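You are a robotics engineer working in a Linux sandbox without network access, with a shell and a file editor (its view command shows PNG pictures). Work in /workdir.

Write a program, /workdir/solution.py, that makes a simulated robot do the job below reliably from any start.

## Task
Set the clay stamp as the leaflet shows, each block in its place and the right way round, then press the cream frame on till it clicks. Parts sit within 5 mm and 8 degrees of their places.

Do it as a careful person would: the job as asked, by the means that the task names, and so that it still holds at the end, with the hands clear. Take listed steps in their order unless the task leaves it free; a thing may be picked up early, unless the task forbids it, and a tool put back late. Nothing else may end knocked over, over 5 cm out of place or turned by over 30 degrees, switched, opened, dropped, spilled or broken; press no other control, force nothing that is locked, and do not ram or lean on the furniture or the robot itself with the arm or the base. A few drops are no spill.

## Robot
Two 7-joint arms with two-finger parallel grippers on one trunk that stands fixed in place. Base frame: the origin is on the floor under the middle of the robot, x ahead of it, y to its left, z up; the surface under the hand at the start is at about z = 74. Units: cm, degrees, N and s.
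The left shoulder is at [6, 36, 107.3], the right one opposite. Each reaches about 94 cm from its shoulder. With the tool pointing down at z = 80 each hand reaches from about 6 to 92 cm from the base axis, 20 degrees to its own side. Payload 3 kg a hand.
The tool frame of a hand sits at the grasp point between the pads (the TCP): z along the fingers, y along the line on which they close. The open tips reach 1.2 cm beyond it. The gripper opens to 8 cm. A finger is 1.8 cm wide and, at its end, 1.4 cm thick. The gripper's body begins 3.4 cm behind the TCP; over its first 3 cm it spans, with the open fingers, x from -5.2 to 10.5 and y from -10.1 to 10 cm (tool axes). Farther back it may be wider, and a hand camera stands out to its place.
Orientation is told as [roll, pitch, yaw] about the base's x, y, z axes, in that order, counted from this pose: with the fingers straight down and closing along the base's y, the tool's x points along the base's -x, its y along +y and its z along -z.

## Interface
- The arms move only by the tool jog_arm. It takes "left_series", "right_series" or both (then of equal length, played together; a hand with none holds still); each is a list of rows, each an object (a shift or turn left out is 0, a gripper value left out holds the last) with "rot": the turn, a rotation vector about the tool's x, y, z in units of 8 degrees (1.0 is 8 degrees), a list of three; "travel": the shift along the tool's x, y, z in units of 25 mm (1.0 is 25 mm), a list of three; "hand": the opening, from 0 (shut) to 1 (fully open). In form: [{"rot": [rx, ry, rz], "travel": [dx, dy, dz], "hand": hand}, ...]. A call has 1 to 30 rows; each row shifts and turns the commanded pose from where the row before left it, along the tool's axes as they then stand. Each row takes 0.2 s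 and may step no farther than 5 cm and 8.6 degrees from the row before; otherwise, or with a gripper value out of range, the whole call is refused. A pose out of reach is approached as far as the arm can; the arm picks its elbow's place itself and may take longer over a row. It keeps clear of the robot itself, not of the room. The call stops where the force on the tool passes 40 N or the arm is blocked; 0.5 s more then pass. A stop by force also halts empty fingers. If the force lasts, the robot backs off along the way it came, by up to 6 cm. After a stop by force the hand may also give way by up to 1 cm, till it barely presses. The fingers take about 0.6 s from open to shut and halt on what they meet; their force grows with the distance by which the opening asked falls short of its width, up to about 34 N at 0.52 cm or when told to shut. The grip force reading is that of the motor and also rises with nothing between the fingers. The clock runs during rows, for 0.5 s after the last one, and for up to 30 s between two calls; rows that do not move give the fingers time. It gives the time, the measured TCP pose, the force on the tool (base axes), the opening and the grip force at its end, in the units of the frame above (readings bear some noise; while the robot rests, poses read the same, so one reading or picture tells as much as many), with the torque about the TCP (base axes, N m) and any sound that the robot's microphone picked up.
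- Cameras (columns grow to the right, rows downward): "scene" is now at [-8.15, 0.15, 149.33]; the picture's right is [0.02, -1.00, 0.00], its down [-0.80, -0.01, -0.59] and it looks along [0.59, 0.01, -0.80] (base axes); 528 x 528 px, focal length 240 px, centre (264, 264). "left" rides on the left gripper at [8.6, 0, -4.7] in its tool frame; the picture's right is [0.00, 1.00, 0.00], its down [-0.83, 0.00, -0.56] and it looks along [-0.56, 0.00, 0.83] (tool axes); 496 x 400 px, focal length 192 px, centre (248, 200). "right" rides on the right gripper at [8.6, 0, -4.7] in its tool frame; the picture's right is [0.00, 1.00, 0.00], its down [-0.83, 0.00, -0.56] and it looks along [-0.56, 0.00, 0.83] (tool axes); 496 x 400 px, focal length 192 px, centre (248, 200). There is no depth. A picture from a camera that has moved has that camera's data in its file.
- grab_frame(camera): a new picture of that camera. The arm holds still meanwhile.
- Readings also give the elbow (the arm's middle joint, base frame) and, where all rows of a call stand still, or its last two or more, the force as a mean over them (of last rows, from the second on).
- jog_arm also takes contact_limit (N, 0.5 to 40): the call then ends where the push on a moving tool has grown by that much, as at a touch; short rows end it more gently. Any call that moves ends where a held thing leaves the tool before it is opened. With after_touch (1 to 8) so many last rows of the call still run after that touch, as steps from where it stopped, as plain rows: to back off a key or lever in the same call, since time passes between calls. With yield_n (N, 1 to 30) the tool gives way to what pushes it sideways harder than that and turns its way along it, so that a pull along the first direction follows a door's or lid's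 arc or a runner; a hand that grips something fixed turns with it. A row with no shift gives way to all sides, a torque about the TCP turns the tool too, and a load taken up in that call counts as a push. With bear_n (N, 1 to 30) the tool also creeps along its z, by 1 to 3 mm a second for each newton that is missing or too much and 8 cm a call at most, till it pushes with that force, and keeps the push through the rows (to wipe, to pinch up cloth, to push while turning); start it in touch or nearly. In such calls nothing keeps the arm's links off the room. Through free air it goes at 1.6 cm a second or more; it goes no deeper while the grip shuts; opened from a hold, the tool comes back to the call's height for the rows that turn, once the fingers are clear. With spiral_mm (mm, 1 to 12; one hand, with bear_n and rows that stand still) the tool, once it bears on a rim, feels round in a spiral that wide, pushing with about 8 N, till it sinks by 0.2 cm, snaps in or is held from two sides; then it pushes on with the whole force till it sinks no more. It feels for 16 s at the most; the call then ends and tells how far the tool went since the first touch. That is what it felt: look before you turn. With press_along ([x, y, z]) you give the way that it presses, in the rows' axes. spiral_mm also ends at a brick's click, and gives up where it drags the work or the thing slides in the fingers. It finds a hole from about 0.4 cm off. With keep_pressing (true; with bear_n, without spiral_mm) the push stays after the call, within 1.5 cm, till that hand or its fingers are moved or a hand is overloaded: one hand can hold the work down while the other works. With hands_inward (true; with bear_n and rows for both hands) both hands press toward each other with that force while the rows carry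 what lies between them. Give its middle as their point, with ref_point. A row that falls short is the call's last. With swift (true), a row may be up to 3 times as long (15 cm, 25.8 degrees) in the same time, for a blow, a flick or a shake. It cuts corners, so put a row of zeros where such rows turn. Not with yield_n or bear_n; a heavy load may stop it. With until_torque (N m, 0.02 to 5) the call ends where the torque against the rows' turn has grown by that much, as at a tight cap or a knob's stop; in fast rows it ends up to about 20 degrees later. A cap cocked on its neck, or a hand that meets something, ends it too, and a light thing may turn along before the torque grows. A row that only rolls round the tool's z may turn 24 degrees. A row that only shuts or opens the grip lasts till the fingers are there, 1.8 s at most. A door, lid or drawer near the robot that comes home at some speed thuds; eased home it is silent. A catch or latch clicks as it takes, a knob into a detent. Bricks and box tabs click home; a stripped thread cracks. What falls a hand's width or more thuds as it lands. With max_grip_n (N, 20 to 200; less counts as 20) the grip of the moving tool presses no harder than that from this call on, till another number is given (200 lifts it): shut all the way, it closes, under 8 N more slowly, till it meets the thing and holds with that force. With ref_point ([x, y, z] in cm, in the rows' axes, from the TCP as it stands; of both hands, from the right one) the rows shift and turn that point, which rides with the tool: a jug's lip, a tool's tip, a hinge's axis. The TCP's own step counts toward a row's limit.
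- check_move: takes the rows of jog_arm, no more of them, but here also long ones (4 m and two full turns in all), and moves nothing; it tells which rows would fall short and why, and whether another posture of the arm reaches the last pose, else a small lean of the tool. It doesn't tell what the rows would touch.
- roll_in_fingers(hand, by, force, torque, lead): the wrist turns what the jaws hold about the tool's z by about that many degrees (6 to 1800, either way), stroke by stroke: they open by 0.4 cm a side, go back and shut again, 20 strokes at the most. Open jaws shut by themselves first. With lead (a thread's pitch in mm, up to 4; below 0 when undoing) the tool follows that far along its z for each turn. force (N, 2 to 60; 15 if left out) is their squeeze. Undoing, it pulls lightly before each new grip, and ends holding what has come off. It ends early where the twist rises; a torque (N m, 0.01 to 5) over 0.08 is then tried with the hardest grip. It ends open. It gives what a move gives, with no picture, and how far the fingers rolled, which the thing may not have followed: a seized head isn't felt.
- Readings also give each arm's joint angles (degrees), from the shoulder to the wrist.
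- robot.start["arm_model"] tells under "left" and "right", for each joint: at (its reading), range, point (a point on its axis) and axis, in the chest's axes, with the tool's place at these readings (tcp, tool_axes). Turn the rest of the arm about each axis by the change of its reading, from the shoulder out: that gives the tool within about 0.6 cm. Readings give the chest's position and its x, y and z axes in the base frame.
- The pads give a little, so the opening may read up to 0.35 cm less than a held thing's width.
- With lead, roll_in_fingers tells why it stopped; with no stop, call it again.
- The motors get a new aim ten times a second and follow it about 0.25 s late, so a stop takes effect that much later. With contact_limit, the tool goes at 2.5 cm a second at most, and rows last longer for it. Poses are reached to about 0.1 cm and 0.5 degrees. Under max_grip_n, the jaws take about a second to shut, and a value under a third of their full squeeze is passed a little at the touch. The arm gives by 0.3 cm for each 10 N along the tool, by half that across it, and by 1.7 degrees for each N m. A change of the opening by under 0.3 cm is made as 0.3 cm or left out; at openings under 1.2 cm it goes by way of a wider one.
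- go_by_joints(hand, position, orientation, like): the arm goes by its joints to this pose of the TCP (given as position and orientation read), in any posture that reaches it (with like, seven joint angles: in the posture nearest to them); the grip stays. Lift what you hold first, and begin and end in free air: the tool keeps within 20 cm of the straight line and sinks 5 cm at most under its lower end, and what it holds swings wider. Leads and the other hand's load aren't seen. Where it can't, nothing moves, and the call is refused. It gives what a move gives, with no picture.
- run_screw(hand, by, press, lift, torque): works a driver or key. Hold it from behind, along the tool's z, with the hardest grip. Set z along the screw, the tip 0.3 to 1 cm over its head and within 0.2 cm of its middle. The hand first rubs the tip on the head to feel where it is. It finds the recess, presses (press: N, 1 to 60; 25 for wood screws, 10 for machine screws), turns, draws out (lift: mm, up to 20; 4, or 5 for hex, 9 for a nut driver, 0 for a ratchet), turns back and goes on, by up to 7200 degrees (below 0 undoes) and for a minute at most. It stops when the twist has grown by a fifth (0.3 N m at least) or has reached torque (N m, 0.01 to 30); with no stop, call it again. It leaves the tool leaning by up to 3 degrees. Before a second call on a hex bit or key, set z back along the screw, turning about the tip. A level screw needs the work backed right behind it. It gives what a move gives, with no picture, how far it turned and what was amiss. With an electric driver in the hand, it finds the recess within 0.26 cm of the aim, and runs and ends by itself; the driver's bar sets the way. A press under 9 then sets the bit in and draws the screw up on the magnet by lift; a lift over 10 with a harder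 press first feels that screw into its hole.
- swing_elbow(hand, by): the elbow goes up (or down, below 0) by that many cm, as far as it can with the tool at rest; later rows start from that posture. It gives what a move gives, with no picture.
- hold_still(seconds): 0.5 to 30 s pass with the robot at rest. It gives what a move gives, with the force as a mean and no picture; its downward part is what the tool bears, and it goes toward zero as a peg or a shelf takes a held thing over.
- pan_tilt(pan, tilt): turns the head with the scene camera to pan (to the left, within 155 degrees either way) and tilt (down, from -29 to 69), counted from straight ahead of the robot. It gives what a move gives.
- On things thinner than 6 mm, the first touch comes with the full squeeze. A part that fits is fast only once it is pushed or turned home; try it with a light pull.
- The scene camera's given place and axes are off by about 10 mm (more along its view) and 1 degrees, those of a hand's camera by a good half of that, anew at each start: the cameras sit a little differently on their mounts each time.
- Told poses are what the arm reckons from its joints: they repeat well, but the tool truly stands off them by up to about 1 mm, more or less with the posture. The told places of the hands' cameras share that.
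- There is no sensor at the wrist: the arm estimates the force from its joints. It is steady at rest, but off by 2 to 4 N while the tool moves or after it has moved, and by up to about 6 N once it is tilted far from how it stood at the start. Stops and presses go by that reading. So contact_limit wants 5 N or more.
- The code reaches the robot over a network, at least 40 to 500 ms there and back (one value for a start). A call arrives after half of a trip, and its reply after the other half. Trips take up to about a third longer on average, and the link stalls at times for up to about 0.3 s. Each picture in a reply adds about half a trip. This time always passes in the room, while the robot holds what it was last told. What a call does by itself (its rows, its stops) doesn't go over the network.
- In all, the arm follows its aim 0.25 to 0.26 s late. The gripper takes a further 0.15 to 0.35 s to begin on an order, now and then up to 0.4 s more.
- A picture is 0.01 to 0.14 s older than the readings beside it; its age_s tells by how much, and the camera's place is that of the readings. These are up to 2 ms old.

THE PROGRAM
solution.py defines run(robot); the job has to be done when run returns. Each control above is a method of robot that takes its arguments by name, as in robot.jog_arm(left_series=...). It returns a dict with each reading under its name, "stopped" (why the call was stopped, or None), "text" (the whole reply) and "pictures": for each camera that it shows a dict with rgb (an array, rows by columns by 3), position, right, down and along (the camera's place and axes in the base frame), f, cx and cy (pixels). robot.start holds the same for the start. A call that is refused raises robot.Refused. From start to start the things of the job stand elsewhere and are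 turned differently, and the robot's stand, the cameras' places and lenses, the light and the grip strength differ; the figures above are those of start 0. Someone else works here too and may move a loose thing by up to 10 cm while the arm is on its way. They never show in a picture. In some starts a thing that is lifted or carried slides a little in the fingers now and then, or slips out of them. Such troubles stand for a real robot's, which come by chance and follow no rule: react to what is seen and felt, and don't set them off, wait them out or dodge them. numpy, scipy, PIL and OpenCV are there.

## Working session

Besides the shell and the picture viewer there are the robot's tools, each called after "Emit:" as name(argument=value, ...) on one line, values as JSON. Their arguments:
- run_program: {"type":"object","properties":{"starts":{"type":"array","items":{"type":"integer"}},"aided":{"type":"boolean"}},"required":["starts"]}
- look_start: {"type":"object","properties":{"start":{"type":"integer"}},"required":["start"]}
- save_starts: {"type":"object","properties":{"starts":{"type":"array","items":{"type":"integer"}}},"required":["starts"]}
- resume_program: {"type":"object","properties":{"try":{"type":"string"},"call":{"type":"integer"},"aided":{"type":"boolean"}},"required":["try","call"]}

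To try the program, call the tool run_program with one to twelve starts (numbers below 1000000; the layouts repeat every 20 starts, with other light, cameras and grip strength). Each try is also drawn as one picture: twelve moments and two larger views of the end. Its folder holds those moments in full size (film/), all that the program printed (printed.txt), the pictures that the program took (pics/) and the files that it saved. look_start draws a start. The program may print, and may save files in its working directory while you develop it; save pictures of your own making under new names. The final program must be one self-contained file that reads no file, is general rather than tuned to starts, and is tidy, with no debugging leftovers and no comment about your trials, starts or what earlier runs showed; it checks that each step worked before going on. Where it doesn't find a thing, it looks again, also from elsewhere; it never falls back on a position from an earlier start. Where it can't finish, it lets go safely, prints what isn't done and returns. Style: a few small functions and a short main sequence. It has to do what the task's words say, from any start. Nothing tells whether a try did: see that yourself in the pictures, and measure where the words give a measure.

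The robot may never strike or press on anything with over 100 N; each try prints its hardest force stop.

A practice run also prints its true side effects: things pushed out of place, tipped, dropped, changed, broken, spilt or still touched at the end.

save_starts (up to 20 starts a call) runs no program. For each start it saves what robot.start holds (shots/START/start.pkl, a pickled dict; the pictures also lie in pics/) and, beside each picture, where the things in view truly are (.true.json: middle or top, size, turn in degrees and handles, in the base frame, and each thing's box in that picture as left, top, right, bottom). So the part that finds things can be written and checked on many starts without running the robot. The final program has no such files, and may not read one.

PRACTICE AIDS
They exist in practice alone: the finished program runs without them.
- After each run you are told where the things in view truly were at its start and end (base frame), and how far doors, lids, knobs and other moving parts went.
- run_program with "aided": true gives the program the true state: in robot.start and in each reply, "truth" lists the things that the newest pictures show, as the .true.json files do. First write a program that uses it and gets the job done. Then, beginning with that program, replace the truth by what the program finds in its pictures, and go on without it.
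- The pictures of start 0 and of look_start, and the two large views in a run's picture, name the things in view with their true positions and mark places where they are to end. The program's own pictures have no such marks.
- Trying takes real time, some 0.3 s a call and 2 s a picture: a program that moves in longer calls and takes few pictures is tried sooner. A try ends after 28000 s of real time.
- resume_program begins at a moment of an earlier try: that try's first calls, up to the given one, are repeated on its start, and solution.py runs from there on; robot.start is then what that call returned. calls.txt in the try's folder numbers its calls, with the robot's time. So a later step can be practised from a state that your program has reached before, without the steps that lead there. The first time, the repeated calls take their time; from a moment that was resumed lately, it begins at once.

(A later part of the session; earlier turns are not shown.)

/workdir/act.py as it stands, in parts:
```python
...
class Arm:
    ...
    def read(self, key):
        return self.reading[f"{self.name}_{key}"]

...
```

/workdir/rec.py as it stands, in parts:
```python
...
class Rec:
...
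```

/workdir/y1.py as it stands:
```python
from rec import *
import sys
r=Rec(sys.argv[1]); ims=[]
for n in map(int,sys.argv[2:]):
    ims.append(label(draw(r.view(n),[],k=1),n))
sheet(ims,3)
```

```bash
cd /workdir && grep -E '^\[(44[0-9]|4[5-9][0-9]|50[0-9]|51[0-9])\]' runs/023_start61/log.txt | sed -E 's/ +/ /g; s/\[ /[/g' | cut -c1-230
```

```text
[440] move right [63.58 -2.66 82.31 -0.11 -0.31 53.99] err [0.03 -0.01 0.06 -0.01 0.01 -0.01] F [0.9, 0.7, -1.5] 2.37 [20.8, 39.6, 10.1, 100.2, -9.7, 40.8, -18.0] None None
[441] move right [54.46 -3.26 82.29 -0. -0.66 53.91] err [-0. 0.01 0.06 -0.1 -0.24 0.01] F [2.0, 0.3, 0.1] 2.37 [22.3, 28.9, 11.3, 119.9, -9.7, 31.2, -13.3] None None
[442] look right tool-aim [-0.06 0.05 0.01 -0.13 -0.14 0.07] tool-reading [-0.06 0.04 -0.05 -0.03 0.1 0.05]
[442] hold I [0.01 0. 0. 0. -0.14 0. ] 1
[442] refit bed [0.15 -0.04 0. 0. 0. 0.14] 0.71
[443] move right [63.44 -2.75 82.28 0. -0.8 54.05] err [0.03 0.01 0. -0.2 0. 0.15] F [0.2, -0.5, -0.4] 2.37 [20.3, 39.3, 10.5, 100.9, -9.5, 40.1, -18.2] None None
[444] move right [63.44 -2.75 77.48 0. -0.8 54.05] err [-0.03 -0.06 0.01 -0.1 0. 0.15] F [-0.1, 1.3, 0.1] 2.37 [21.1, 44.9, 9.5, 99.2, -10.6, 36.1, -17.5] None None
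[444] lowered 0 [-0.04 0.05 -0.01 -0.1 -0. -0.15]
[445] fingers 3.35 0.00 [0.4, 1.7, 0.6] None None
[446] move right [63.44 -2.75 83.68 0. -0.8 54.05] err [0.03 -0.05 0.02 -0.1 -0.1 0.15] F [0.1, -0.2, 0.7] 3.35 [20.0, 37.7, 10.9, 101.2, -9.3, 41.2, -18.3] None None
[447] move right [57.73 -2.11 84. 0. 0. 144.05] err [-0.02 -0.02 -0.05 -0.1 -0.1 -0.15] F [-0.7, -0.8, 0.9] 7.96 [5.5, 34.8, 28.8, 111.0, -24.9, 40.6, -94.9] None None
[448] look right tool-aim [-0.06 0.01 -0.08 -0.14 -0.13 0.09] tool-reading [-0.04 0.02 -0.03 -0.04 -0.03 0.24]
[448] refit bed [-0.06 -0.11 0. 0. 0. -0.26] 0.64
[448] row star 0.85 0.86 0.05 0.05 True
[448] row O 0.72 0.72 0.05 0.00 True
[448] row V 0.88 0.33 0.10 0.05 True
[448] row I 0.90 0.90 0.10 0.15 True
[448] row T 0.89 0.60 0.15 0.10 True
[448] row A 0.86 0.40 0.00 0.05 True
[448] row E 0.74 0.50 0.05 0.05 True
[448] row R 0.86 0.51 0.10 0.05 True
[448] row C 0.83 0.52 0.10 0.00 True
[448] row star 0.87 0.87 0.15 0.00 True
[448] plan frame right [-10.38 0. 1.35 0. 0. 90. ] [54. 0. 74. 0. 0. 53.39]
[449] move right [60.18 -18.95 81.62 0.16 1.31 143.39] err [0.12 0.02 0.06 0.36 -0.01 -0.31] F [0.0, -0.1, 1.6] 3.67 [-9.2, 30.4, 25.4, 122.4, -26.6, 31.4, -107.8] None None
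[450] look right tool-aim [0.07 0.02 0.04 0.26 0.06 -0.31] tool-reading [-0.05 0. -0.02 -0.11 0.07 0. ]
[450] sight frame [66.27 -10.52 74.08 1.96 0.43 53.66] 0.65
[450] plan frame right [-1.5 -1.89 1.35 0. 0. 0. ] [58. -28. 74. 0. 0. 53.64]
[451] move right [66.95 -12.87 81.58 1.96 0.43 53.66] err [-0.11 -0.05 -0.03 0.06 -0.05 0.46] F [-0.3, 0.3, 1.1] 2.37 [11.1, 39.2, 10.3, 101.7, -7.7, 41.3, -28.1] None None
[452] look right tool-aim [-0.1 -0.03 -0.02 0.05 -0.03 0.34] tool-reading [0.01 0.02 0.01 -0. 0.02 -0.11]
[452] sight frame [66.3 -10.39 73.98 0.94 -0.09 53.47] 0.65
[452] plan frame right [-1.5 -1.89 1.35 0. 0. 0. ] [58. -28. 74. 0. 0. 53.47]
[453] move right [66.94 -12.73 79.5 0.94 -0.09 53.47] err [0.07 -0.07 0.01 0.14 0.19 0.07] F [-0.8, -1.0, 1.2] 2.37 [12.0, 41.1, 9.3, 102.1, -9.0, 38.0, -27.2] None None
[454] move right [66.94 -12.73 75.3 0.94 -0.09 53.47] err [0. -0.03 -0. 0.24 0.19 0.07] F [-1.0, -0.3, 2.6] 2.37 [12.7, 46.3, 8.5, 100.3, -9.8, 34.6, -26.7] None None
[455] fingers 1.17 29.90 [-0.6, -0.3, 1.4] None None
[456] move right [66.94 -12.73 81.5 0.94 -0.09 53.47] err [0.04 -0.01 -0. 0.24 0.19 0.07] F [1.8, -0.6, 0.2] 1.17 [11.6, 38.8, 9.8, 102.7, -8.7, 39.7, -27.3] None None
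[457] move right [58.63 -30.33 81.55 0. 0. 53.47] err [0.09 -0.03 0.08 -0.1 0. -0.23] F [-0.8, 1.4, 1.1] 1.17 [-3.5, 23.4, 8.7, 131.0, -7.6, 26.1, -42.3] None None
[458] move right [58.63 -30.33 75.4 0. 0. 53.47] err [0.03 -0.04 -0. -0.1 0. -0.23] F [0.2, -0.3, -1.5] 1.17 [-1.6, 32.4, 6.4, 128.6, -10.0, 19.5, -40.5] None None
[459] fingers 2.18 0.10 [0.2, -0.3, -0.7] None None
[460] move right [58.63 -30.33 81.6 0. 0. 53.47] err [0.04 -0.05 0.07 -0.1 0. -0.23] F [0.2, -1.1, -0.9] 2.18 [-3.6, 23.3, 8.9, 131.0, -7.7, 26.3, -42.2] None None
[460] plan frame right [1.5 0. 1.35 0. 0. 180. ] direct
[461] move right [57.11 -29.21 81.55 0. 0. 53.47] err [0.1 -0.05 0.01 -0. -0.1 -0.13] F [0.1, -0.7, -0.2] 7.02 [-2.6, 21.7, 9.1, 133.9, -7.9, 24.7, -40.6] None None
[462] look right tool-aim [0.07 -0.05 -0.02 0.04 -0.08 -0.12] tool-reading [-0.04 0. -0.03 0.04 0.02 0.01]
[462] sight frame [57.91 -28.09 73.98 4.03 -0.34 53.61] 0.59
[462] plan frame right [-1.5 1.89 1.35 0. 0. 0. ] [58. -28. 74. 0. 0. 53.63]
[463] move right [55.57 -28.25 79.65 4.03 -0.34 53.61] err [-0.01 -0.02 0.01 0.03 0.04 0.01] F [-0.6, -1.6, 0.7] 2.42 [-4.6, 23.8, 11.9, 134.2, -4.3, 25.3, -43.3] None None
[464] move right [55.57 -28.25 75.45 4.03 -0.34 53.61] err [-0.02 0.05 0.04 0.03 0.14 0.02] F [0.5, -0.4, 4.0] 2.42 [-3.0, 30.3, 10.0, 132.5, -6.2, 20.5, -42.1] None None
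[465] fingers 1.20 29.50 [1.6, 0.1, 2.0] None None
[466] move right [55.57 -28.25 81.65 4.03 -0.34 53.61] err [-0.01 0.05 0.01 -0.07 0.14 0.02] F [0.5, -1.0, -1.0] 1.20 [-5.3, 20.9, 12.8, 134.7, -3.5, 27.8, -43.7] None None
[467] move right [55.59 -28.09 81.55 0. 0. 53.63] err [-0.01 -0. -0.02 -0.1 -0.1 0.13] F [0.3, -0.8, -1.1] 1.20 [-2.0, 20.3, 10.0, 136.4, -8.1, 23.7, -38.7] None None
[468] move right [55.59 -28.09 75.4 0. 0. 53.63] err [-0.04 0.01 -0.08 -0.1 -0.2 0.13] F [1.9, -1.7, -0.7] 1.20 [0.5, 29.8, 6.9, 134.0, -11.3, 16.6, -36.3] None None
[469] fingers 2.18 0.10 [1.8, -1.6, -0.2] None None
[470] move right [55.59 -28.09 81.6 0. 0. 53.63] err [-0. 0.03 0.01 -0.2 -0.2 0.13] F [-0.7, -0.3, -0.5] 2.18 [-2.3, 20.2, 10.3, 136.6, -8.2, 23.7, -38.7] None None
[470] plan frame right [1.5 0. 1.35 0. 0. 180. ] direct
[471] move right [57.11 -29.21 81.55 0. 0. 53.63] err [0.04 0.02 -0.02 -0.2 -0.2 0.03] F [0.5, -0.1, 1.1] 6.99 [-3.4, 21.7, 9.9, 133.8, -8.2, 24.9, -40.3] None None
[472] look right tool-aim [-0. 0.06 -0.03 -0.13 -0.12 0.09] tool-reading [-0.04 0.04 -0.01 0.07 0.08 0.06]
[472] sight frame [57.97 -27.91 73.98 3.71 -0.4 53.31] 0.59
[472] plan frame right [-1.5 1.89 1.35 0. 0. 0. ] [58. -28. 74. 0. 0. 53.34]
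[473] move right [55.62 -28.05 79.64 3.71 -0.4 53.31] err [-0.04 -0.05 -0.02 0.21 0.12 -0.28] F [0.3, -0.2, 0.2] 2.39 [-4.6, 23.9, 12.1, 134.3, -5.4, 24.7, -42.1] None None
[474] move right [55.62 -28.05 75.44 3.71 -0.4 53.31] err [-0.06 -0.06 0.02 0.21 0.12 -0.28] F [-0.3, -1.4, 1.1] 2.39 [-1.6, 30.3, 8.9, 132.5, -5.6, 19.9, -42.1] None None
[475] fingers 1.20 29.90 [0.0, -1.9, 1.2] None None
[476] move right [55.62 -28.05 81.64 3.71 -0.4 53.31] err [-0.02 -0.07 0.04 0.21 0.12 -0.28] F [-0.4, -1.2, -0.5] 1.20 [-3.7, 20.9, 11.5, 134.8, -3.1, 27.2, -43.6] None None
[477] move right [55.59 -28.07 81.55 0. 0. 53.34] err [-0.07 -0.01 0.04 0.2 0.1 -0.16] F [-0.8, -1.0, -0.6] 1.20 [-0.3, 20.3, 8.5, 136.4, -7.9, 23.6, -38.6] None None
[478] move right [55.59 -28.07 75.4 0. 0. 53.34] err [-0.03 -0.03 -0.06 0.2 0. -0.26] F [0.6, -1.0, 0.3] 1.20 [1.6, 29.8, 5.8, 134.0, -10.7, 16.4, -36.6] None None
[479] fingers 2.18 0.00 [0.9, -0.9, 0.4] None None
[480] move right [55.59 -28.07 81.6 0. 0. 53.34] err [-0.01 -0.01 0. 0.2 0. -0.26] F [-1.1, -0.7, 0.5] 2.18 [-0.8, 20.2, 8.9, 136.5, -8.0, 23.6, -38.7] None None
[480] plan frame right [1.5 0. 1.35 0. 0. 180. ] direct
[481] move right [57.1 -29.2 81.55 0. 0. 53.34] err [-0.05 -0.07 -0.03 0.1 0.1 0.14] F [-0.3, -0.3, 0.7] 7.02 [-1.8, 21.8, 8.5, 133.6, -7.8, 25.0, -40.0] None None
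[482] look right tool-aim [-0.06 -0.03 -0.03 0.1 0.14 0.21] tool-reading [-0. 0.03 -0. 0. 0.04 0.07]
[482] sight frame [58.04 -27.95 73.99 3.86 -0.09 53.37] 0.59
[482] plan frame right [-1.5 1.89 1.35 0. 0. 0. ] [58. -28. 74. 0. 0. 53.38]
[483] move right [55.71 -28.08 79.66 3.86 -0.09 53.37] err [0. -0.01 0.05 -0.14 0.3 -0.21] F [0.9, 0.5, 0.3] 2.37 [-3.6, 24.0, 11.2, 133.7, -4.5, 25.8, -42.7] None None
[484] move right [55.71 -28.08 75.46 3.86 -0.09 53.37] err [-0.03 -0.03 0.02 -0.14 0.3 -0.21] F [-1.2, 1.3, 1.0] 2.37 [-2.2, 30.5, 9.4, 132.0, -6.3, 21.1, -41.6] None None
[485] fingers 1.20 30.00 [-1.1, 1.3, 1.5] None None
[486] move right [55.71 -28.08 81.66 3.86 -0.09 53.37] err [-0.02 -0.02 0.01 -0.14 0.3 -0.21] F [1.4, -0.7, 0.2] 1.20 [-4.3, 21.1, 12.1, 134.2, -3.7, 28.3, -43.1] None None
[487] move right [55.59 -28.08 81.55 0. 0. 53.38] err [-0.04 -0.02 0. -0.2 0. -0.12] F [0.4, -0.8, 1.6] 1.20 [-1.5, 20.4, 9.5, 136.3, -7.8, 23.9, -38.8] None None
[488] move right [55.59 -28.08 75.4 0. 0. 53.38] err [-0.04 -0.02 -0.03 -0.2 0. -0.12] F [-1.4, 0.3, -1.7] 1.20 [0.8, 29.9, 6.5, 133.8, -10.9, 16.8, -36.5] None None
[489] fingers 2.18 0.20 [-1.2, 0.6, -0.5] None None
[490] move right [55.59 -28.08 81.6 0. 0. 53.38] err [0.05 0.03 0.01 -0.2 0. -0.12] F [1.3, -0.5, 0.9] 2.18 [-1.7, 20.2, 9.7, 136.5, -8.0, 24.0, -38.8] None None
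[490] plan frame right [1.5 0. 1.35 0. 0. 180. ] direct
[491] move right [57.11 -29.2 81.55 0. 0. 53.38] err [0.01 -0.04 -0.07 -0.3 0.1 -0.12] F [0.8, -0.4, 0.4] 6.99 [-2.8, 21.7, 9.4, 133.6, -7.9, 25.4, -40.4] None None
[492] look right tool-aim [-0.01 0.02 -0.07 -0.26 0.16 -0.08] tool-reading [-0.02 0.06 -0. 0.04 0.06 0.05]
[492] sight frame [57.97 -27.95 73.98 4.57 -0.01 53.3 ] 0.57
[492] plan frame right [-1.5 1.89 1.35 0. 0. 0. ] [58. -28. 74. 0. 0. 53.3]
[493] move right [55.65 -28.09 79.68 4.57 -0.01 53.3 ] err [-0.02 -0.03 -0.01 0.17 0.13 -0.19] F [0.9, -1.9, -1.6] 2.42 [-4.6, 24.1, 12.1, 133.6, -4.4, 26.2, -42.9] None None
[494] move right [55.65 -28.09 75.48 4.57 -0.01 53.3 ] err [-0.02 -0.11 0.01 0.17 0.13 -0.19] F [-1.8, -1.8, -0.4] 2.42 [-3.3, 30.6, 10.3, 131.8, -6.2, 21.5, -41.9] stopped in row 9 (right hand): the force on the tool changed by a
[495] fingers 1.20 30.40 [-1.3, -1.8, 0.5] None None
[496] move right [55.65 -28.09 81.68 4.57 -0.01 53.3 ] err [0.08 0.02 -0.02 0.07 0.13 -0.19] F [0.4, -2.2, -1.4] 1.20 [-5.5, 20.9, 13.1, 134.4, -3.5, 28.6, -43.5] None None
[497] move right [55.59 -28.07 81.55 0. 0. 53.3 ] err [0.07 0. -0.02 -0. -0.1 -0.1 ] F [-0.5, -2.3, -0.9] 1.20 [-2.1, 20.2, 10.0, 136.6, -8.4, 23.7, -38.4] None None
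[498] move right [55.59 -28.07 75.4 0. 0. 53.3 ] err [-0. 0.05 -0.09 -0.1 -0.1 -0.1 ] F [0.1, -1.3, 0.4] 1.20 [0.4, 29.8, 6.9, 134.1, -11.6, 16.6, -36.0] None None
[499] fingers 2.18 0.20 [0.1, -1.6, 1.0] None None
[500] move right [55.59 -28.07 81.6 0. 0. 53.3 ] err [0.1 0.05 -0.01 -0. -0.2 -0.1 ] F [0.2, -1.2, 0.6] 2.18 [-2.3, 20.1, 10.3, 136.8, -8.5, 23.6, -38.3] None None
[500] plan frame right [1.5 0. 1.35 0. 0. 180. ] direct
[501] move right [57.1 -29.2 81.55 0. 0. 53.3 ] err [0.07 0. -0.05 -0.1 -0.1 -0.1 ] F [-1.1, 0.9, 1.7] 6.99 [-3.5, 21.7, 10.0, 133.9, -8.4, 25.0, -40.1] None None
[502] look right tool-aim [0.08 0.04 -0.04 -0.07 -0.05 -0.11] tool-reading [0. 0.04 0.01 0.03 0.05 -0.01]
[502] sight frame [57.88 -28.09 73.89 0.16 -0.83 53.3 ] 0.59
[502] plan frame right [1.5 0. 1.52 0. 12. 180. ] direct
[503] move right [56.97 -29.32 79.58 0.17 11.17 53.34] err [-0.04 -0.07 -0.01 0.16 -0.07 0.04] F [0.0, -0.3, -0.3] 6.99 [4.2, 26.2, 4.2, 127.4, -16.9, 35.6, -30.7] None None
[504] move right [56.97 -29.32 75.38 0.17 11.17 53.34] err [-0.04 0.08 -0.04 0.16 -0.07 0.04] F [-1.9, 1.3, 0.4] 6.99 [5.2, 32.1, 3.0, 125.9, -18.6, 31.2, -28.8] None None
[505] fingers 4.97 30.20 [-1.4, 1.2, 0.1] None None
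[506] move right [56.97 -29.32 81.58 0.17 11.17 53.34] err [-0.07 0.02 0.04 0.16 -0.17 0.04] F [0.5, 0.5, -1.0] 4.97 [3.8, 23.4, 4.9, 128.0, -16.1, 37.6, -31.3] None None
[507] move right [60.83 -6.15 82.22 -0. 12. 53.79] err [-0.04 -0.04 -0.02 -0.02 -0.4 0.09] F [0.2, -0.8, -0.4] 4.97 [20.1, 38.3, 10.7, 100.2, -14.3, 53.6, -15.0] None None
[508] look right tool-aim [-0.11 0.01 -0.05 0.02 -0.31 0.12] tool-reading [-0.07 0.05 -0.03 0.04 0.09 0.03]
[508] hold frame [0.03 -0. 0.01 -0.04 -0.97 -0.13] 0.62
[508] signs [[0.56, 0.8, 0.86, 0.9, 0.88, 0.82, 0.75, 0.86, 0.87], [-0.05, -0.1, -0.1, -0.05, -0.05, -0.15, -0.05, -0.05, -0.1], [0.2, 0.1, 0.15, 0.25, 0.15, 0.15, 0.1, 0.1, 0.1]]
[508] refit by signs -0.09 0.14 -0.29
[509] move right [61. -6.15 82.38 -0.04 11.03 53.63] err [0.09 -0.05 -0. 0.08 -0.03 -0.07] F [0.2, -0.6, -1.3] 4.97 [19.8, 37.9, 10.8, 100.7, -14.2, 52.9, -15.1] None None
[510] move right [61. -6.15 77.58 -0.04 11.03 53.63] err [0.09 -0. -0.22 0.03 -0.33 -0.37] F [-2.3, -1.2, -1.1] 4.97 [20.3, 43.0, 10.0, 99.7, -15.3, 48.5, -14.6] stopped in row 16 (right hand): the force on the tool changed by as 
[510] lowered 0 [0.04 -0.01 0.24 -0.04 0.33 0.37]
[511] move right [60.97 -6.19 74.61 0. 10.7 54. ] err [0.53 -0.04 -2.88 0.1 0.9 0. ] F [-2.5, -0.1, 0.8] 4.97 [20.7, 43.7, 9.7, 98.7, -15.5, 49.7, -14.4] stopped in row 17 (right hand): the force on the tool changed by as much as 
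[511] press False 77.54
[512] fingers 5.95 0.00 [1.6, 0.2, -0.5] None None
[513] move right [61.01 -6.2 83.74 -0.1 11.6 54. ] err [0.04 0.01 0.07 0.02 -0.6 0.39] F [0.8, -0.7, 1.0] 5.95 [19.7, 36.5, 10.9, 100.9, -14.0, 54.0, -15.2] None None
[514] move right [61.88 -4.95 84. 0. 0. 53.51] err [0.02 -0.01 -0. 0.1 -0.2 0.31] F [1.7, 0.4, 0.3] 3.07 [16.7, 34.3, 13.0, 107.0, -11.4, 39.7, -16.9] None None
[515] look right tool-aim [0.05 -0.04 0.02 0.06 -0.16 0.41] tool-reading [0.02 -0.03 0.02 -0.04 0.04 0.1 ]
[515] signs [[0.72, 0.89, 0.92, 0.94, 0.92, 0.92, 0.89, 0.93, 0.92], [0.1, 0.05, 0.05, 0.0, 0.05, 0.0, 0.05, 0.05, 0.05], [-0.05, -0.05, -0.1, -0.05, 0.0, -0.05, 0.0, 0.0, 0.0]]
[515] refit by signs 0.04 -0.03 0.20
[516] move right [61.84 -4.96 79.7 0. 0. 53.71] err [-0.08 0.03 -0.02 0. -0.2 0.11] F [-0.8, -0.6, -0.5] 3.07 [17.6, 39.3, 11.9, 105.9, -12.8, 35.9, -16.4] None None
[517] move right [61.84 -4.96 76.5 0. 0. 53.71] err [-0.08 -0.02 -2.07 0.1 -0.1 0.11] F [0.3, 0.5, 4.1] 3.07 [17.8, 40.7, 11.5, 105.4, -13.1, 35.1, -16.2] stopped in row 24 (right hand): the force on the tool changed by as much as
[517] press False 78.57
[518] move right [61.84 -4.96 84. 0. 0. 53.71] err [0.02 0.04 0.06 0. -0.2 0.11] F [0.8, -0.5, 0.3] 3.07 [16.6, 34.3, 13.2, 107.1, -11.5, 39.7, -17.2] None None
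[519] move right [58.88 -8.99 84. 0. 0. 53.71] err [0.08 0.04 0.09 0.1 -0.3 0.11] F [0.4, 1.5, 1.0] 3.07 [13.5, 28.1, 13.5, 118.0, -10.9, 34.7, -19.2] None None
```

```bash
cd /workdir && cat rec.py devtail.py | head -90; sed -n 508,520p runs/023_start61/calls.txt | cut -c1-400; tail -30 runs/023_start61/printed.txt | cut -c1-300
```

```text
from data2 import *
from job import *
import see, act, job
class Rec:
    def __init__(s, pat):
        s.dir=sorted(glob.glob(f'/workdir/runs/{pat}'))[-1]; d=pickle.load(open(s.dir+'/record.pkl','rb')); s.calls,s.notes,s.start=d['calls'],d['notes'],d['start']
        s.mounts={k[:-6]:v for _,_,kw in s.notes for k,v in kw.items() if k.endswith('_mount')}
        for side,m in s.mounts.items():
            if not isinstance(m,tuple):
                T=CAMERA.copy(); T[:3,3]=np.median([apply(inv(pose(c[2][side+'_position'],c[2][side+'_orientation'])@DOWN),s.calls[n-1][2]['pictures'][side]['position']) for n in s.pics() for c in [s.calls[n-2]] if s.calls[n-1][1]['camera']==side and c[0]=='jog_arm'],0); s.mounts[side]=(T,m)
    def pic(s,n):
        name,k,r=s.calls[n-1]; side=k['camera']; p=r['pictures'][side]
        return side,dict(p,rgb=cv2.imdecode(p['rgb'],1))
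    def opening(s,n,side):
        for name,k,r in s.calls[:n][::-1]:
            if isinstance(r,dict) and side+'_opening' in r: return r[side+'_opening']
    def view(s,n):
        side,p=s.pic(n); return View(p,s.mounts[side],s.opening(n,side))
    def at(s,word,n=None): return [(i,a,k) for i,a,k in s.notes if a and isinstance(a[0],str) and a[0].startswith(word) and n in(None,i)]
    def pics(s): return [i+1 for i,c in enumerate(s.calls) if c[0]=='grab_frame']
def label(im,t): 
    im=np.ascontiguousarray(im); cv2.putText(im,str(t),(4,16),0,.55,(0,0,0),3); cv2.putText(im,str(t),(4,16),0,.55,(255,255,255),1); return im


# ================================================================ development recorder
import pickle as _pickle, time as _time, traceback as _traceback
__import__('warnings').simplefilter('ignore')
np.set_printoptions(suppress=True, linewidth=250, precision=2)
_calls, _notes, _log = [], [], None


def note(*a, view=None, **k):
    if _log:
        text = " ".join(f"{x:.2f}" if isinstance(x, (float, np.floating)) else str(x) for x in a)
        _log.write(f"[{len(_calls)}] {text}\n"); _log.flush()
        _notes.append((len(_calls), a, k))


class _Recorder:
    def __init__(self, robot):
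        self._robot, self.start, self.Refused = robot, robot.start, robot.Refused

    def __getattr__(self, name):
        def call(**k):
            try:
                reply = getattr(self._robot, name)(**k)
            except self.Refused as e:
                _calls.append((name, k, str(e))); raise
            keep = dict(reply)
            keep["pictures"] = {c: dict(p, rgb=cv2.imencode(".png", np.asarray(p["rgb"], np.uint8))[1]) for c, p in (reply.get("pictures") or {}).items()}
            _calls.append((name, k, keep))
            return reply
        return call


_run = run


def run(robot):
    global _log
    _log = open("log.txt", "w"); t0 = _time.process_time()
    try:
        _run(_Recorder(robot))
    except Exception:
        note(_traceback.format_exc()); print(_traceback.format_exc()[-120:])
    finally:
        note("cpu", _time.process_time() - t0)
        _pickle.dump(dict(start={k: v for k, v in robot.start.items() if k != "pictures"}, calls=_calls, notes=[(n, [x if not isinstance(x, Exception) else str(x) for x in a], k) for n, a, k in _notes]), open("record.pkl", "wb"))
508 1035.7 s grab_frame
509 1036.8 s jog_arm
510 1041.1 s jog_arm
511 1045.2 s jog_arm
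512 1046.7 s jog_arm
513 1048.3 s jog_arm
514 1049.4 s jog_arm
515 1049.7 s grab_frame
516 1051.4 s jog_arm
517 1056.9 s jog_arm
518 1058.2 s jog_arm
519 1059.4 s jog_arm
520 1059.6 s grab_frame
  ~~~~^^^^^^^^^^^^^^^^^^^^
  File "solution.py", line 1189, in note
    raise RuntimeError("stuck")
RuntimeError: stuck
```

```bash
cd /workdir && python - <<'E'
from rec import *
R=Rec('023_start61')
for n in (509,510,511,512,513,517):
    r=R.calls[n-1][2]; print(n, {k:v for k,v in r.items() if k in('heard','stopped','right_force','right_position')}); 
print(R.calls[510][2]['text'][:900])
import glob,re
for d in sorted(glob.glob('runs/0[12]*_start*')):
    try: L=open(d+'/log.txt').read().splitlines()
    except: continue
    p=[l for l in L if re.match(r'\[\d+\] press',l)]
    lo=[l for l in L if re.match(r'\[\d+\] lowered',l)]
    pl=[l for l in L if re.match(r'\[\d+\] plan frame',l)]
    if p: print(d[5:], re.sub(' +',' ',pl[-1])[5:70] if pl else '', '|', re.sub(' +',' ',lo[-1])[13:], '|', [x.split()[2:] for x in p[:3]])
E
python y1.py 023_start61 508 515 520
```

```text
509 {'stopped': None, 'right_position': [60.98, -6.25, 82.4], 'right_force': [0.2, -0.6, -1.3]}
510 {'stopped': "stopped in row 16 (right hand): the force on the tool changed by as much as was asked; the commanded pose now lies on the row's line, as far along as the tool got", 'right_position': [60.97, -6.19, 77.81], 'right_force': [-2.3, -1.2, -1.1]}
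511 {'stopped': "stopped in row 17 (right hand): the force on the tool changed by as much as was asked; the commanded pose now lies on the row's line, as far along as the tool got", 'right_position': [61.01, -6.2, 77.54], 'right_force': [-2.5, -0.1, 0.8]}
512 {'stopped': None, 'right_position': [61.02, -6.21, 77.54], 'right_force': [1.6, 0.2, -0.5]}
513 {'stopped': None, 'right_position': [60.97, -6.24, 83.68], 'right_force': [0.8, -0.7, 1.0]}
517 {'stopped': "stopped in row 24 (right hand): the force on the tool changed by as much as was asked; the commanded pose now lies on the row's line, as far along as the tool got", 'right_position': [61.9, -4.91, 78.57], 'right_force': [0.3, 0.5, 4.1]}
time_s: 1045.2
left_position: [40.07, 41.98, 100.15]
left_orientation: [0.0, 0.2, 0.0]
left_force: [0.9, -1.2, 1.2]
left_moment: [0.27, 0.16, -0.1]
left_opening: 7.98
left_grip_force: 0.1
left_joint angles: [-17.1, -31.1, 7.5, 159.9, 4.9, 51.2, -13.8]
left_elbow: [-2.61, 32.22, 138.59]
right_position: [61.01, -6.2, 77.54]
right_orientation: [-0.1, 11.6, 54.0]
right_force: [-2.5, -0.1, 0.8]
right_moment: [0.06, 0.46, -0.04]
right_opening: 4.97
right_grip_force: 30.3
right_joint angles: [20.7, 43.7, 9.7, 98.7, -15.5, 49.7, -14.4]
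right_elbow: [31.4, -24.9, 124.49]
right joints allow a turn about the tool's z of: [170.0, -220.0]
chest position: [-0.03, 0.01, 107.3]
chest axes: [[1.0, 0.0, 0.0002], [0.0, 1.0, 0.0], [-0.0002, 0.0, 1.0]]
head pan, tilt: [2.7, 48.4]
stopped in row 17 (right hand): the force on the tool changed by as much as was asked; the commanded pose now lies on the row's liTraceback (most recent call last):
  File "<stdin>", line 13, in <module>
IndexError: list index out of range
```

```bash
cd /workdir && python - <<'E'
import glob,re
for d in sorted(glob.glob('runs/0[12]*_start*')):
    try: L=open(d+'/log.txt').read().splitlines()
    except: continue
    p=[l for l in L if re.match(r'\[\d+\] press',l)]
    lo=[l for l in L if re.match(r'\[\d+\] lowered',l)]
    pl=[l for l in L if re.match(r'\[\d+\] plan frame',l)]
    if p and lo and pl: print(d[5:], re.sub(' +',' ',pl[-1])[16:60], '|', re.sub(' +',' ',lo[-1])[13:], '|', ' '.join(' '.join(x.split()[2:]) for x in p[:3]))
E
```

```text
012_start23  right [ 1.5 0. 1.35 0. 0. 180. ] direct |  [-0.21 -0.01 0.68 -0.12 0.21 -0.03] | True [-0.24 0.04 0.02 0.28 0.51 -0.03] seen [ 0.05 -0.01 0.07 -0.19 -0. 0.08] 0.75
013_start40  right [ 1.5 0. 1.35 0. 0. 180. ] direct |  [-0.04 -0.03 0.17 -0.15 0.09 -0.11] | True [-0.03 -0.05 0. -0.25 0.29 -0.11] seen [-0.16 -0.09 -0.08 -0.02 -0.06 0.15] 0.69
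013_start42  right [-1.5 0. 1.35 0. 0. 0. ] direct |  [ 0.05 0.01 0.51 -0.04 -0.08 -0.46] | True [ 0.05 -0.04 0.12 0.16 -0.18 -0.66] seen [-0.05 -0.05 0.13 -0.03 0.06 -0.38] 0.71
013_start44  left [-1.5 0. 1.35 0. 0. 0. ] direct |  [-0.17 -0.1 0.54 0.1 0.18 0.11] | False [-0.21 -0.12 0.12 0.2 -0.12 0.21] seen [-0.2 -0. 0.17 -0.11 0.2 -0.04] 0.64
013_start45  right [-1.5 0. 1.35 0. 0. 0. ] direct |  [ 0.07 0.01 0.24 0.4 -0.04 0.06] | True [ 0.09 0.04 0.11 0.4 -0.14 0.06] seen [ 0.04 0.05 0.02 -0.15 0.1 0.02] 0.77
013_start47  left [-1.5 0. 1.35 0. 0. 0. ] direct |  [ 0.28 -0.03 0.27 -0.09 -0.16 0.37] | True [ 0.29 -0.03 0.07 0.01 0.04 0.26] seen [ 0.09 -0.08 0.07 0.15 0.19 0.32] 0.69
013_start48  right [ 1.5 0. 1.63 0. -25. 180. ] direct |  [ 0.11 0.11 0.51 -0.29 -0.11 -0.35] | True [ 0.12 0.03 0.05 -0.29 0.49 -0.35] seen [ 0.05 0.04 -0.01 0.1 0.16 -0.29] 0.73
013_start50  right [ -1.5 0. 1.52 0. -12. 0. ] direct |  [-0.06 0.07 0.18 0.17 -0.1 0.33] | True [-0.06 0.05 0.01 0.36 -0. 0.48] seen [-0.11 0.12 0.03 -0.05 0.19 0.19] 0.77
013_start51  right [ 1.5 0. 1.35 0. 0. 180. ] direct |  [-0.09 0.01 0.15 0.05 0.24 0. ] | True [-0.07 -0.01 0.01 0.05 0.34 0.1 ] seen [ 0.04 -0.04 0.01 -0.01 0.02 0.27] 0.66
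013_start54  right [-1.5 0. 1.35 0. 0. 0. ] direct |  [ 0.05 0.04 0.33 0.11 -0.06 -0.05] | True [ 0.08 0. 0.12 0.41 -0.06 -0.25] seen [ 0.02 0.1 -0.01 0.05 -0.14 -0.37] 0.84
015_start81  right [ 1.5 0. 1.35 0. 0. 180. ] direct |  0 [-0.01 0.05 0.16 0.06 -0.11 0.14] | True 77.47
015_start82  left [ 4. 0. 1.52 0. -12. 180. ] direct |  0 [ 0.06 -0.14 0.27 0.03 -0.02 -0.23] | False 77.57 True 78.56
015_start84  left [-1.5 0. 1.35 0. 0. 0. ] direct |  0 [-0.02 0.15 0.72 -0.17 -0.15 0.04] | True 77.45
015_start87  left [-1.5 0. 1.35 0. 0. 0. ] direct |  0 [ 0.16 0.16 0.22 0.13 -0.13 0.06] | True 77.42
015_start90  right [-4. 0. 1.35 0. 0. 0. ] direct |  0 [ 0.08 -0.01 0.8 0.03 -0.25 0.07] | True 77.45
015_start92  left [-1.5 0. 1.35 0. 0. 0. ] direct |  0 [ 0.12 0.05 0.74 -0.27 0.21 0.07] | True 77.60
015_start95  right [ 1.5 0. 1.35 0. 0. 180. ] direct |  0 [ 0.07 0.1 0.32 -0.78 -0.15 0.08] | True 77.56
015_start96  left [ 1.5 0. 1.35 0. 0. 180. ] direct |  0 [ 0.06 0.05 0.8 -0.16 0.37 -0.06] | True 77.44
015_start97  left [-1.5 0. 1.35 0. 0. 0. ] direct |  0 [-0.07 -0.01 0.13 0.32 0.18 0.2 ] | True 77.62
015_start99  right [-1.5 0. 1.35 0. 0. 0. ] direct |  0 [-0.12 -0.08 0.15 -0.28 0.47 -0.09] | True 77.49
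019_start73  left [ 1.5 0. 1.35 0. 0. 180. ] direct |  0 [ 0.2 -0.04 0.21 -0.03 0.11 0.02] | True 77.48
021_start63  right [ 1.5 0. 1.35 0. 0. 180. ] direct |  0 [-0.06 -0.03 0.12 0.71 -0.05 -0.09] | True 77.51
021_start65  right [-1.5 0. 1.35 0. 0. 0. ] direct |  0 [ 0.01 -0.03 0.17 -0.56 0.14 0.12] | True 77.48
021_start78  right [-1.5 0. 1.35 0. 0. 0. ] direct |  0 [-0.13 -0.04 0.16 0.37 0.09 -0.23] | True 77.49
022_start62  left [ 1.5 0. 1.35 0. 0. 180. ] direct |  0 [-0.27 0.01 0.15 -0.03 0.18 0. ] | True 77.40
022_start68  right [-1.5 0. 1.35 0. 0. 0. ] direct |  0 [ 0.04 0. 0.19 -0.37 0.11 -0.35] | True 77.43
022_start76  left [-1.5 0. 1.35 0. 0. 0. ] direct |  0 [ 0.07 0.1 0.25 0.63 -0.05 -0.46] | True 77.48
023_start61  right [ 1.5 0. 1.52 0. 12. 180. ] direct |  0 [ 0.04 -0.01 0.24 -0.04 0.33 0.37] | False 77.54 False 78.57 False 78.59
023_start64  left [-4. 0. 1.35 0. 0. 0. ] direct |  0 [ 0.23 -0.01 0.74 0.13 0.25 -0. ] | True 77.37
023_start67  left [-1.5 0. 1.35 0. 0. 0. ] direct |  0 [ 0.03 -0.05 0.04 0.1 0.06 -0.07] | True 78.51
```

View /workdir/tmp/a.png

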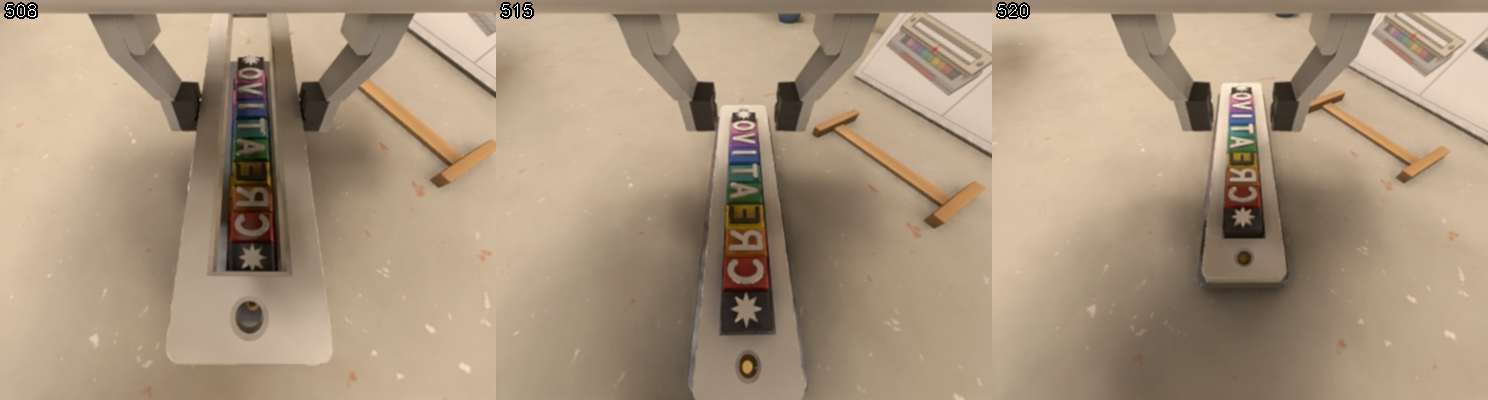

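```bash
cd /workdir && python - <<'E'
from rec import *
for pat in ('023_start61','023_start67','023_start64','015_start82','013_start44'):
    R=Rec(pat)
    print(pat,[(i+1,c[0],c[2]['heard']) for i,c in enumerate(R.calls) if isinstance(c[2],dict) and c[2].get('heard')][-6:])
R=Rec('023_start61')
print(R.calls[510][2]['text'][850:])
for i,c in enumerate(R.calls[500:],501):
    if isinstance(c[2],dict) and c[2].get('truth'):
        t=c[2]['truth']; f=[x for x in t if 'frame' in str(x.get('name'))] if isinstance(t,list) else t
        print(i,str(f)[:300])
        if i>530: break
E
```

```text
023_start61 []
023_start67 [(278, 'jog_arm', 'snap')]
023_start64 [(271, 'jog_arm', 'snap')]
015_start82 [(186, 'jog_arm', 'snap')]
013_start44 []
asked; the commanded pose now lies on the row's line, as far along as the tool got
501 [{'name': 'keeper frame', 'centre': [57.9, -28.0, 74.6], 'size': [23.2, 5.0, 1.2], 'yaw': -126.0, 'tilt': 180, 'foot_top_z': [74.0, 75.2]}, {'name': 'frame rest', 'centre': [77.5, -8.8, 74.6], 'size': [15.0, 6.8, 1.2], 'yaw': -95.0, 'tilt': 0, 'foot_top_z': [74.0, 75.2]}]
502 [{'name': 'keeper frame', 'centre': [57.9, -28.0, 74.6], 'size': [23.2, 5.0, 1.2], 'yaw': -126.0, 'tilt': 180, 'foot_top_z': [74.0, 75.2]}, {'name': 'frame rest', 'centre': [77.5, -8.8, 74.6], 'size': [15.0, 6.8, 1.2], 'yaw': -95.0, 'tilt': 0, 'foot_top_z': [74.0, 75.2]}]
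503 [{'name': 'keeper frame', 'centre': [57.9, -28.0, 74.6], 'size': [23.2, 5.0, 1.2], 'yaw': -126.0, 'tilt': 180, 'foot_top_z': [74.0, 75.2]}, {'name': 'frame rest', 'centre': [77.5, -8.8, 74.6], 'size': [15.0, 6.8, 1.2], 'yaw': -95.0, 'tilt': 0, 'foot_top_z': [74.0, 75.2]}]
504 [{'name': 'keeper frame', 'centre': [57.9, -28.0, 74.6], 'size': [23.2, 5.0, 1.2], 'yaw': -126.0, 'tilt': 180, 'foot_top_z': [74.0, 75.2]}, {'name': 'frame rest', 'centre': [77.5, -8.8, 74.6], 'size': [15.0, 6.8, 1.2], 'yaw': -95.0, 'tilt': 0, 'foot_top_z': [74.0, 75.2]}]
505 [{'name': 'keeper frame', 'centre': [57.8, -28.0, 74.6], 'size': [23.2, 5.0, 1.2], 'yaw': -127.0, 'tilt': 180, 'foot_top_z': [74.0, 75.2]}, {'name': 'frame rest', 'centre': [77.5, -8.8, 74.6], 'size': [15.0, 6.8, 1.2], 'yaw': -95.0, 'tilt': 0, 'foot_top_z': [74.0, 75.2]}]
506 [{'name': 'keeper frame', 'centre': [57.8, -28.0, 80.7], 'size': [23.2, 5.0, 1.2], 'yaw': -126.0, 'tilt': 180, 'foot_top_z': [80.1, 81.3]}, {'name': 'frame rest', 'centre': [77.5, -8.8, 74.6], 'size': [15.0, 6.8, 1.2], 'yaw': -95.0, 'tilt': 0, 'foot_top_z': [74.0, 75.2]}]
507 [{'name': 'keeper frame', 'centre': [61.7, -4.8, 81.4], 'size': [23.2, 5.0, 1.2], 'yaw': -126.0, 'tilt': 179, 'foot_top_z': [80.7, 82.1]}, {'name': 'frame rest', 'centre': [77.5, -8.8, 74.6], 'size': [15.0, 6.8, 1.2], 'yaw': -95.0, 'tilt': 0, 'foot_top_z': [74.0, 75.2]}]
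508 [{'name': 'keeper frame', 'centre': [61.7, -4.8, 81.4], 'size': [23.2, 5.0, 1.2], 'yaw': -126.0, 'tilt': 179, 'foot_top_z': [80.7, 82.2]}, {'name': 'frame rest', 'centre': [77.5, -8.8, 74.6], 'size': [15.0, 6.8, 1.2], 'yaw': -95.0, 'tilt': 0, 'foot_top_z': [74.0, 75.2]}]
509 [{'name': 'keeper frame', 'centre': [61.8, -4.9, 81.6], 'size': [23.2, 5.0, 1.2], 'yaw': -126.0, 'tilt': 180, 'foot_top_z': [81.0, 82.2]}, {'name': 'frame rest', 'centre': [77.5, -8.8, 74.6], 'size': [15.0, 6.8, 1.2], 'yaw': -95.0, 'tilt': 0, 'foot_top_z': [74.0, 75.2]}]
510 [{'name': 'keeper frame', 'centre': [61.8, -4.9, 77.1], 'size': [23.2, 5.0, 1.2], 'yaw': -126.0, 'tilt': 178, 'foot_top_z': [76.1, 78.0]}, {'name': 'frame rest', 'centre': [77.5, -8.8, 74.6], 'size': [15.0, 6.8, 1.2], 'yaw': -95.0, 'tilt': 0, 'foot_top_z': [74.0, 75.2]}]
511 [{'name': 'keeper frame', 'centre': [61.8, -4.9, 76.7], 'size': [23.2, 5.0, 1.2], 'yaw': -126.0, 'tilt': 180, 'foot_top_z': [76.1, 77.4]}, {'name': 'frame rest', 'centre': [77.5, -8.8, 74.6], 'size': [15.0, 6.8, 1.2], 'yaw': -95.0, 'tilt': 0, 'foot_top_z': [74.0, 75.2]}]
512 [{'name': 'keeper frame', 'centre': [61.8, -4.9, 76.7], 'size': [23.2, 5.0, 1.2], 'yaw': -126.0, 'tilt': 180, 'foot_top_z': [76.1, 77.3]}, {'name': 'frame rest', 'centre': [77.5, -8.8, 74.6], 'size': [15.0, 6.8, 1.2], 'yaw': -95.0, 'tilt': 0, 'foot_top_z': [74.0, 75.2]}]
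513 [{'name': 'keeper frame', 'centre': [61.8, -4.9, 76.7], 'size': [23.2, 5.0, 1.2], 'yaw': -126.0, 'tilt': 180, 'foot_top_z': [76.1, 77.3]}, {'name': 'frame rest', 'centre': [77.5, -8.8, 74.6], 'size': [15.0, 6.8, 1.2], 'yaw': -95.0, 'tilt': 0, 'foot_top_z': [74.0, 75.2]}]
514 [{'name': 'keeper frame', 'centre': [61.8, -4.9, 76.7], 'size': [23.2, 5.0, 1.2], 'yaw': -126.0, 'tilt': 180, 'foot_top_z': [76.1, 77.3]}, {'name': 'frame rest', 'centre': [77.5, -8.8, 74.6], 'size': [15.0, 6.8, 1.2], 'yaw': -95.0, 'tilt': 0, 'foot_top_z': [74.0, 75.2]}]
515 [{'name': 'keeper frame', 'centre': [61.8, -4.9, 76.7], 'size': [23.2, 5.0, 1.2], 'yaw': -126.0, 'tilt': 180, 'foot_top_z': [76.1, 77.3]}, {'name': 'frame rest', 'centre': [77.5, -8.8, 74.6], 'size': [15.0, 6.8, 1.2], 'yaw': -95.0, 'tilt': 0, 'foot_top_z': [74.0, 75.2]}]
516 [{'name': 'keeper frame', 'centre': [61.8, -4.9, 76.7], 'size': [23.2, 5.0, 1.2], 'yaw': -126.0, 'tilt': 180, 'foot_top_z': [76.1, 77.3]}, {'name': 'frame rest', 'centre': [77.5, -8.8, 74.6], 'size': [15.0, 6.8, 1.2], 'yaw': -95.0, 'tilt': 0, 'foot_top_z': [74.0, 75.2]}]
517 [{'name': 'keeper frame', 'centre': [61.8, -4.9, 76.7], 'size': [23.2, 5.0, 1.2], 'yaw': -126.0, 'tilt': 180, 'foot_top_z': [76.1, 77.3]}, {'name': 'frame rest', 'centre': [77.5, -8.8, 74.6], 'size': [15.0, 6.8, 1.2], 'yaw': -95.0, 'tilt': 0, 'foot_top_z': [74.0, 75.2]}]
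518 [{'name': 'keeper frame', 'centre': [61.8, -4.9, 76.7], 'size': [23.2, 5.0, 1.2], 'yaw': -126.0, 'tilt': 180, 'foot_top_z': [76.1, 77.3]}, {'name': 'frame rest', 'centre': [77.5, -8.8, 74.6], 'size': [15.0, 6.8, 1.2], 'yaw': -95.0, 'tilt': 0, 'foot_top_z': [74.0, 75.2]}]
519 [{'name': 'keeper frame', 'centre': [61.8, -4.9, 76.7], 'size': [23.2, 5.0, 1.2], 'yaw': -126.0, 'tilt': 180, 'foot_top_z': [76.1, 77.3]}, {'name': 'frame rest', 'centre': [77.5, -8.8, 74.6], 'size': [15.0, 6.8, 1.2], 'yaw': -95.0, 'tilt': 0, 'foot_top_z': [74.0, 75.2]}]
520 [{'name': 'keeper frame', 'centre': [61.8, -4.9, 76.7], 'size': [23.2, 5.0, 1.2], 'yaw': -126.0, 'tilt': 180, 'foot_top_z': [76.1, 77.3]}, {'name': 'frame rest', 'centre': [77.5, -8.8, 74.6], 'size': [15.0, 6.8, 1.2], 'yaw': -95.0, 'tilt': 0, 'foot_top_z': [74.0, 75.2]}]
521 [{'name': 'keeper frame', 'centre': [61.8, -4.9, 76.7], 'size': [23.2, 5.0, 1.2], 'yaw': -126.0, 'tilt': 180, 'foot_top_z': [76.1, 77.3]}, {'name': 'frame rest', 'centre': [77.5, -8.8, 74.6], 'size': [15.0, 6.8, 1.2], 'yaw': -95.0, 'tilt': 0, 'foot_top_z': [74.0, 75.2]}]
522 [{'name': 'keeper frame', 'centre': [61.8, -4.9, 76.7], 'size': [23.2, 5.0, 1.2], 'yaw': -126.0, 'tilt': 180, 'foot_top_z': [76.1, 77.3]}, {'name': 'frame rest', 'centre': [77.5, -8.8, 74.6], 'size': [15.0, 6.8, 1.2], 'yaw': -95.0, 'tilt': 0, 'foot_top_z': [74.0, 75.2]}]
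523 [{'name': 'keeper frame', 'centre': [61.8, -4.9, 76.7], 'size': [23.2, 5.0, 1.2], 'yaw': -126.0, 'tilt': 180, 'foot_top_z': [76.1, 77.3]}, {'name': 'frame rest', 'centre': [77.5, -8.8, 74.6], 'size': [15.0, 6.8, 1.2], 'yaw': -95.0, 'tilt': 0, 'foot_top_z': [74.0, 75.2]}]
524 [{'name': 'keeper frame', 'centre': [61.8, -4.9, 76.7], 'size': [23.2, 5.0, 1.2], 'yaw': -126.0, 'tilt': 180, 'foot_top_z': [76.1, 77.3]}, {'name': 'frame rest', 'centre': [77.5, -8.8, 74.6], 'size': [15.0, 6.8, 1.2], 'yaw': -95.0, 'tilt': 0, 'foot_top_z': [74.0, 75.2]}]
525 [{'name': 'keeper frame', 'centre': [61.8, -4.9, 76.7], 'size': [23.2, 5.0, 1.2], 'yaw': -126.0, 'tilt': 180, 'foot_top_z': [76.1, 77.3]}, {'name': 'frame rest', 'centre': [77.5, -8.8, 74.6], 'size': [15.0, 6.8, 1.2], 'yaw': -95.0, 'tilt': 0, 'foot_top_z': [74.0, 75.2]}]
526 [{'name': 'keeper frame', 'centre': [61.8, -4.9, 76.7], 'size': [23.2, 5.0, 1.2], 'yaw': -126.0, 'tilt': 180, 'foot_top_z': [76.1, 77.3]}, {'name': 'frame rest', 'centre': [77.5, -8.8, 74.6], 'size': [15.0, 6.8, 1.2], 'yaw': -95.0, 'tilt': 0, 'foot_top_z': [74.0, 75.2]}]
527 [{'name': 'keeper frame', 'centre': [61.8, -4.9, 76.7], 'size': [23.2, 5.0, 1.2], 'yaw': -126.0, 'tilt': 180, 'foot_top_z': [76.1, 77.3]}, {'name': 'frame rest', 'centre': [77.5, -8.8, 74.6], 'size': [15.0, 6.8, 1.2], 'yaw': -95.0, 'tilt': 0, 'foot_top_z': [74.0, 75.2]}]
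528 [{'name': 'keeper frame', 'centre': [61.8, -4.9, 76.7], 'size': [23.2, 5.0, 1.2], 'yaw': -126.0, 'tilt': 180, 'foot_top_z': [76.1, 77.3]}, {'name': 'frame rest', 'centre': [77.5, -8.8, 74.6], 'size': [15.0, 6.8, 1.2], 'yaw': -95.0, 'tilt': 0, 'foot_top_z': [74.0, 75.2]}]
529 [{'name': 'keeper frame', 'centre': [61.8, -4.9, 76.7], 'size': [23.2, 5.0, 1.2], 'yaw': -126.0, 'tilt': 180, 'foot_top_z': [76.1, 77.3]}, {'name': 'frame rest', 'centre': [77.5, -8.8, 74.6], 'size': [15.0, 6.8, 1.2], 'yaw': -95.0, 'tilt': 0, 'foot_top_z': [74.0, 75.2]}]
530 [{'name': 'keeper frame', 'centre': [61.8, -4.9, 76.7], 'size': [23.2, 5.0, 1.2], 'yaw': -126.0, 'tilt': 180, 'foot_top_z': [76.1, 77.3]}, {'name': 'frame rest', 'centre': [77.5, -8.8, 74.6], 'size': [15.0, 6.8, 1.2], 'yaw': -95.0, 'tilt': 0, 'foot_top_z': [74.0, 75.2]}]
531 [{'name': 'keeper frame', 'centre': [61.8, -4.9, 76.7], 'size': [23.2, 5.0, 1.2], 'yaw': -126.0, 'tilt': 180, 'foot_top_z': [76.1, 77.3]}, {'name': 'frame rest', 'centre': [77.5, -8.8, 74.6], 'size': [15.0, 6.8, 1.2], 'yaw': -95.0, 'tilt': 0, 'foot_top_z': [74.0, 75.2]}]
```

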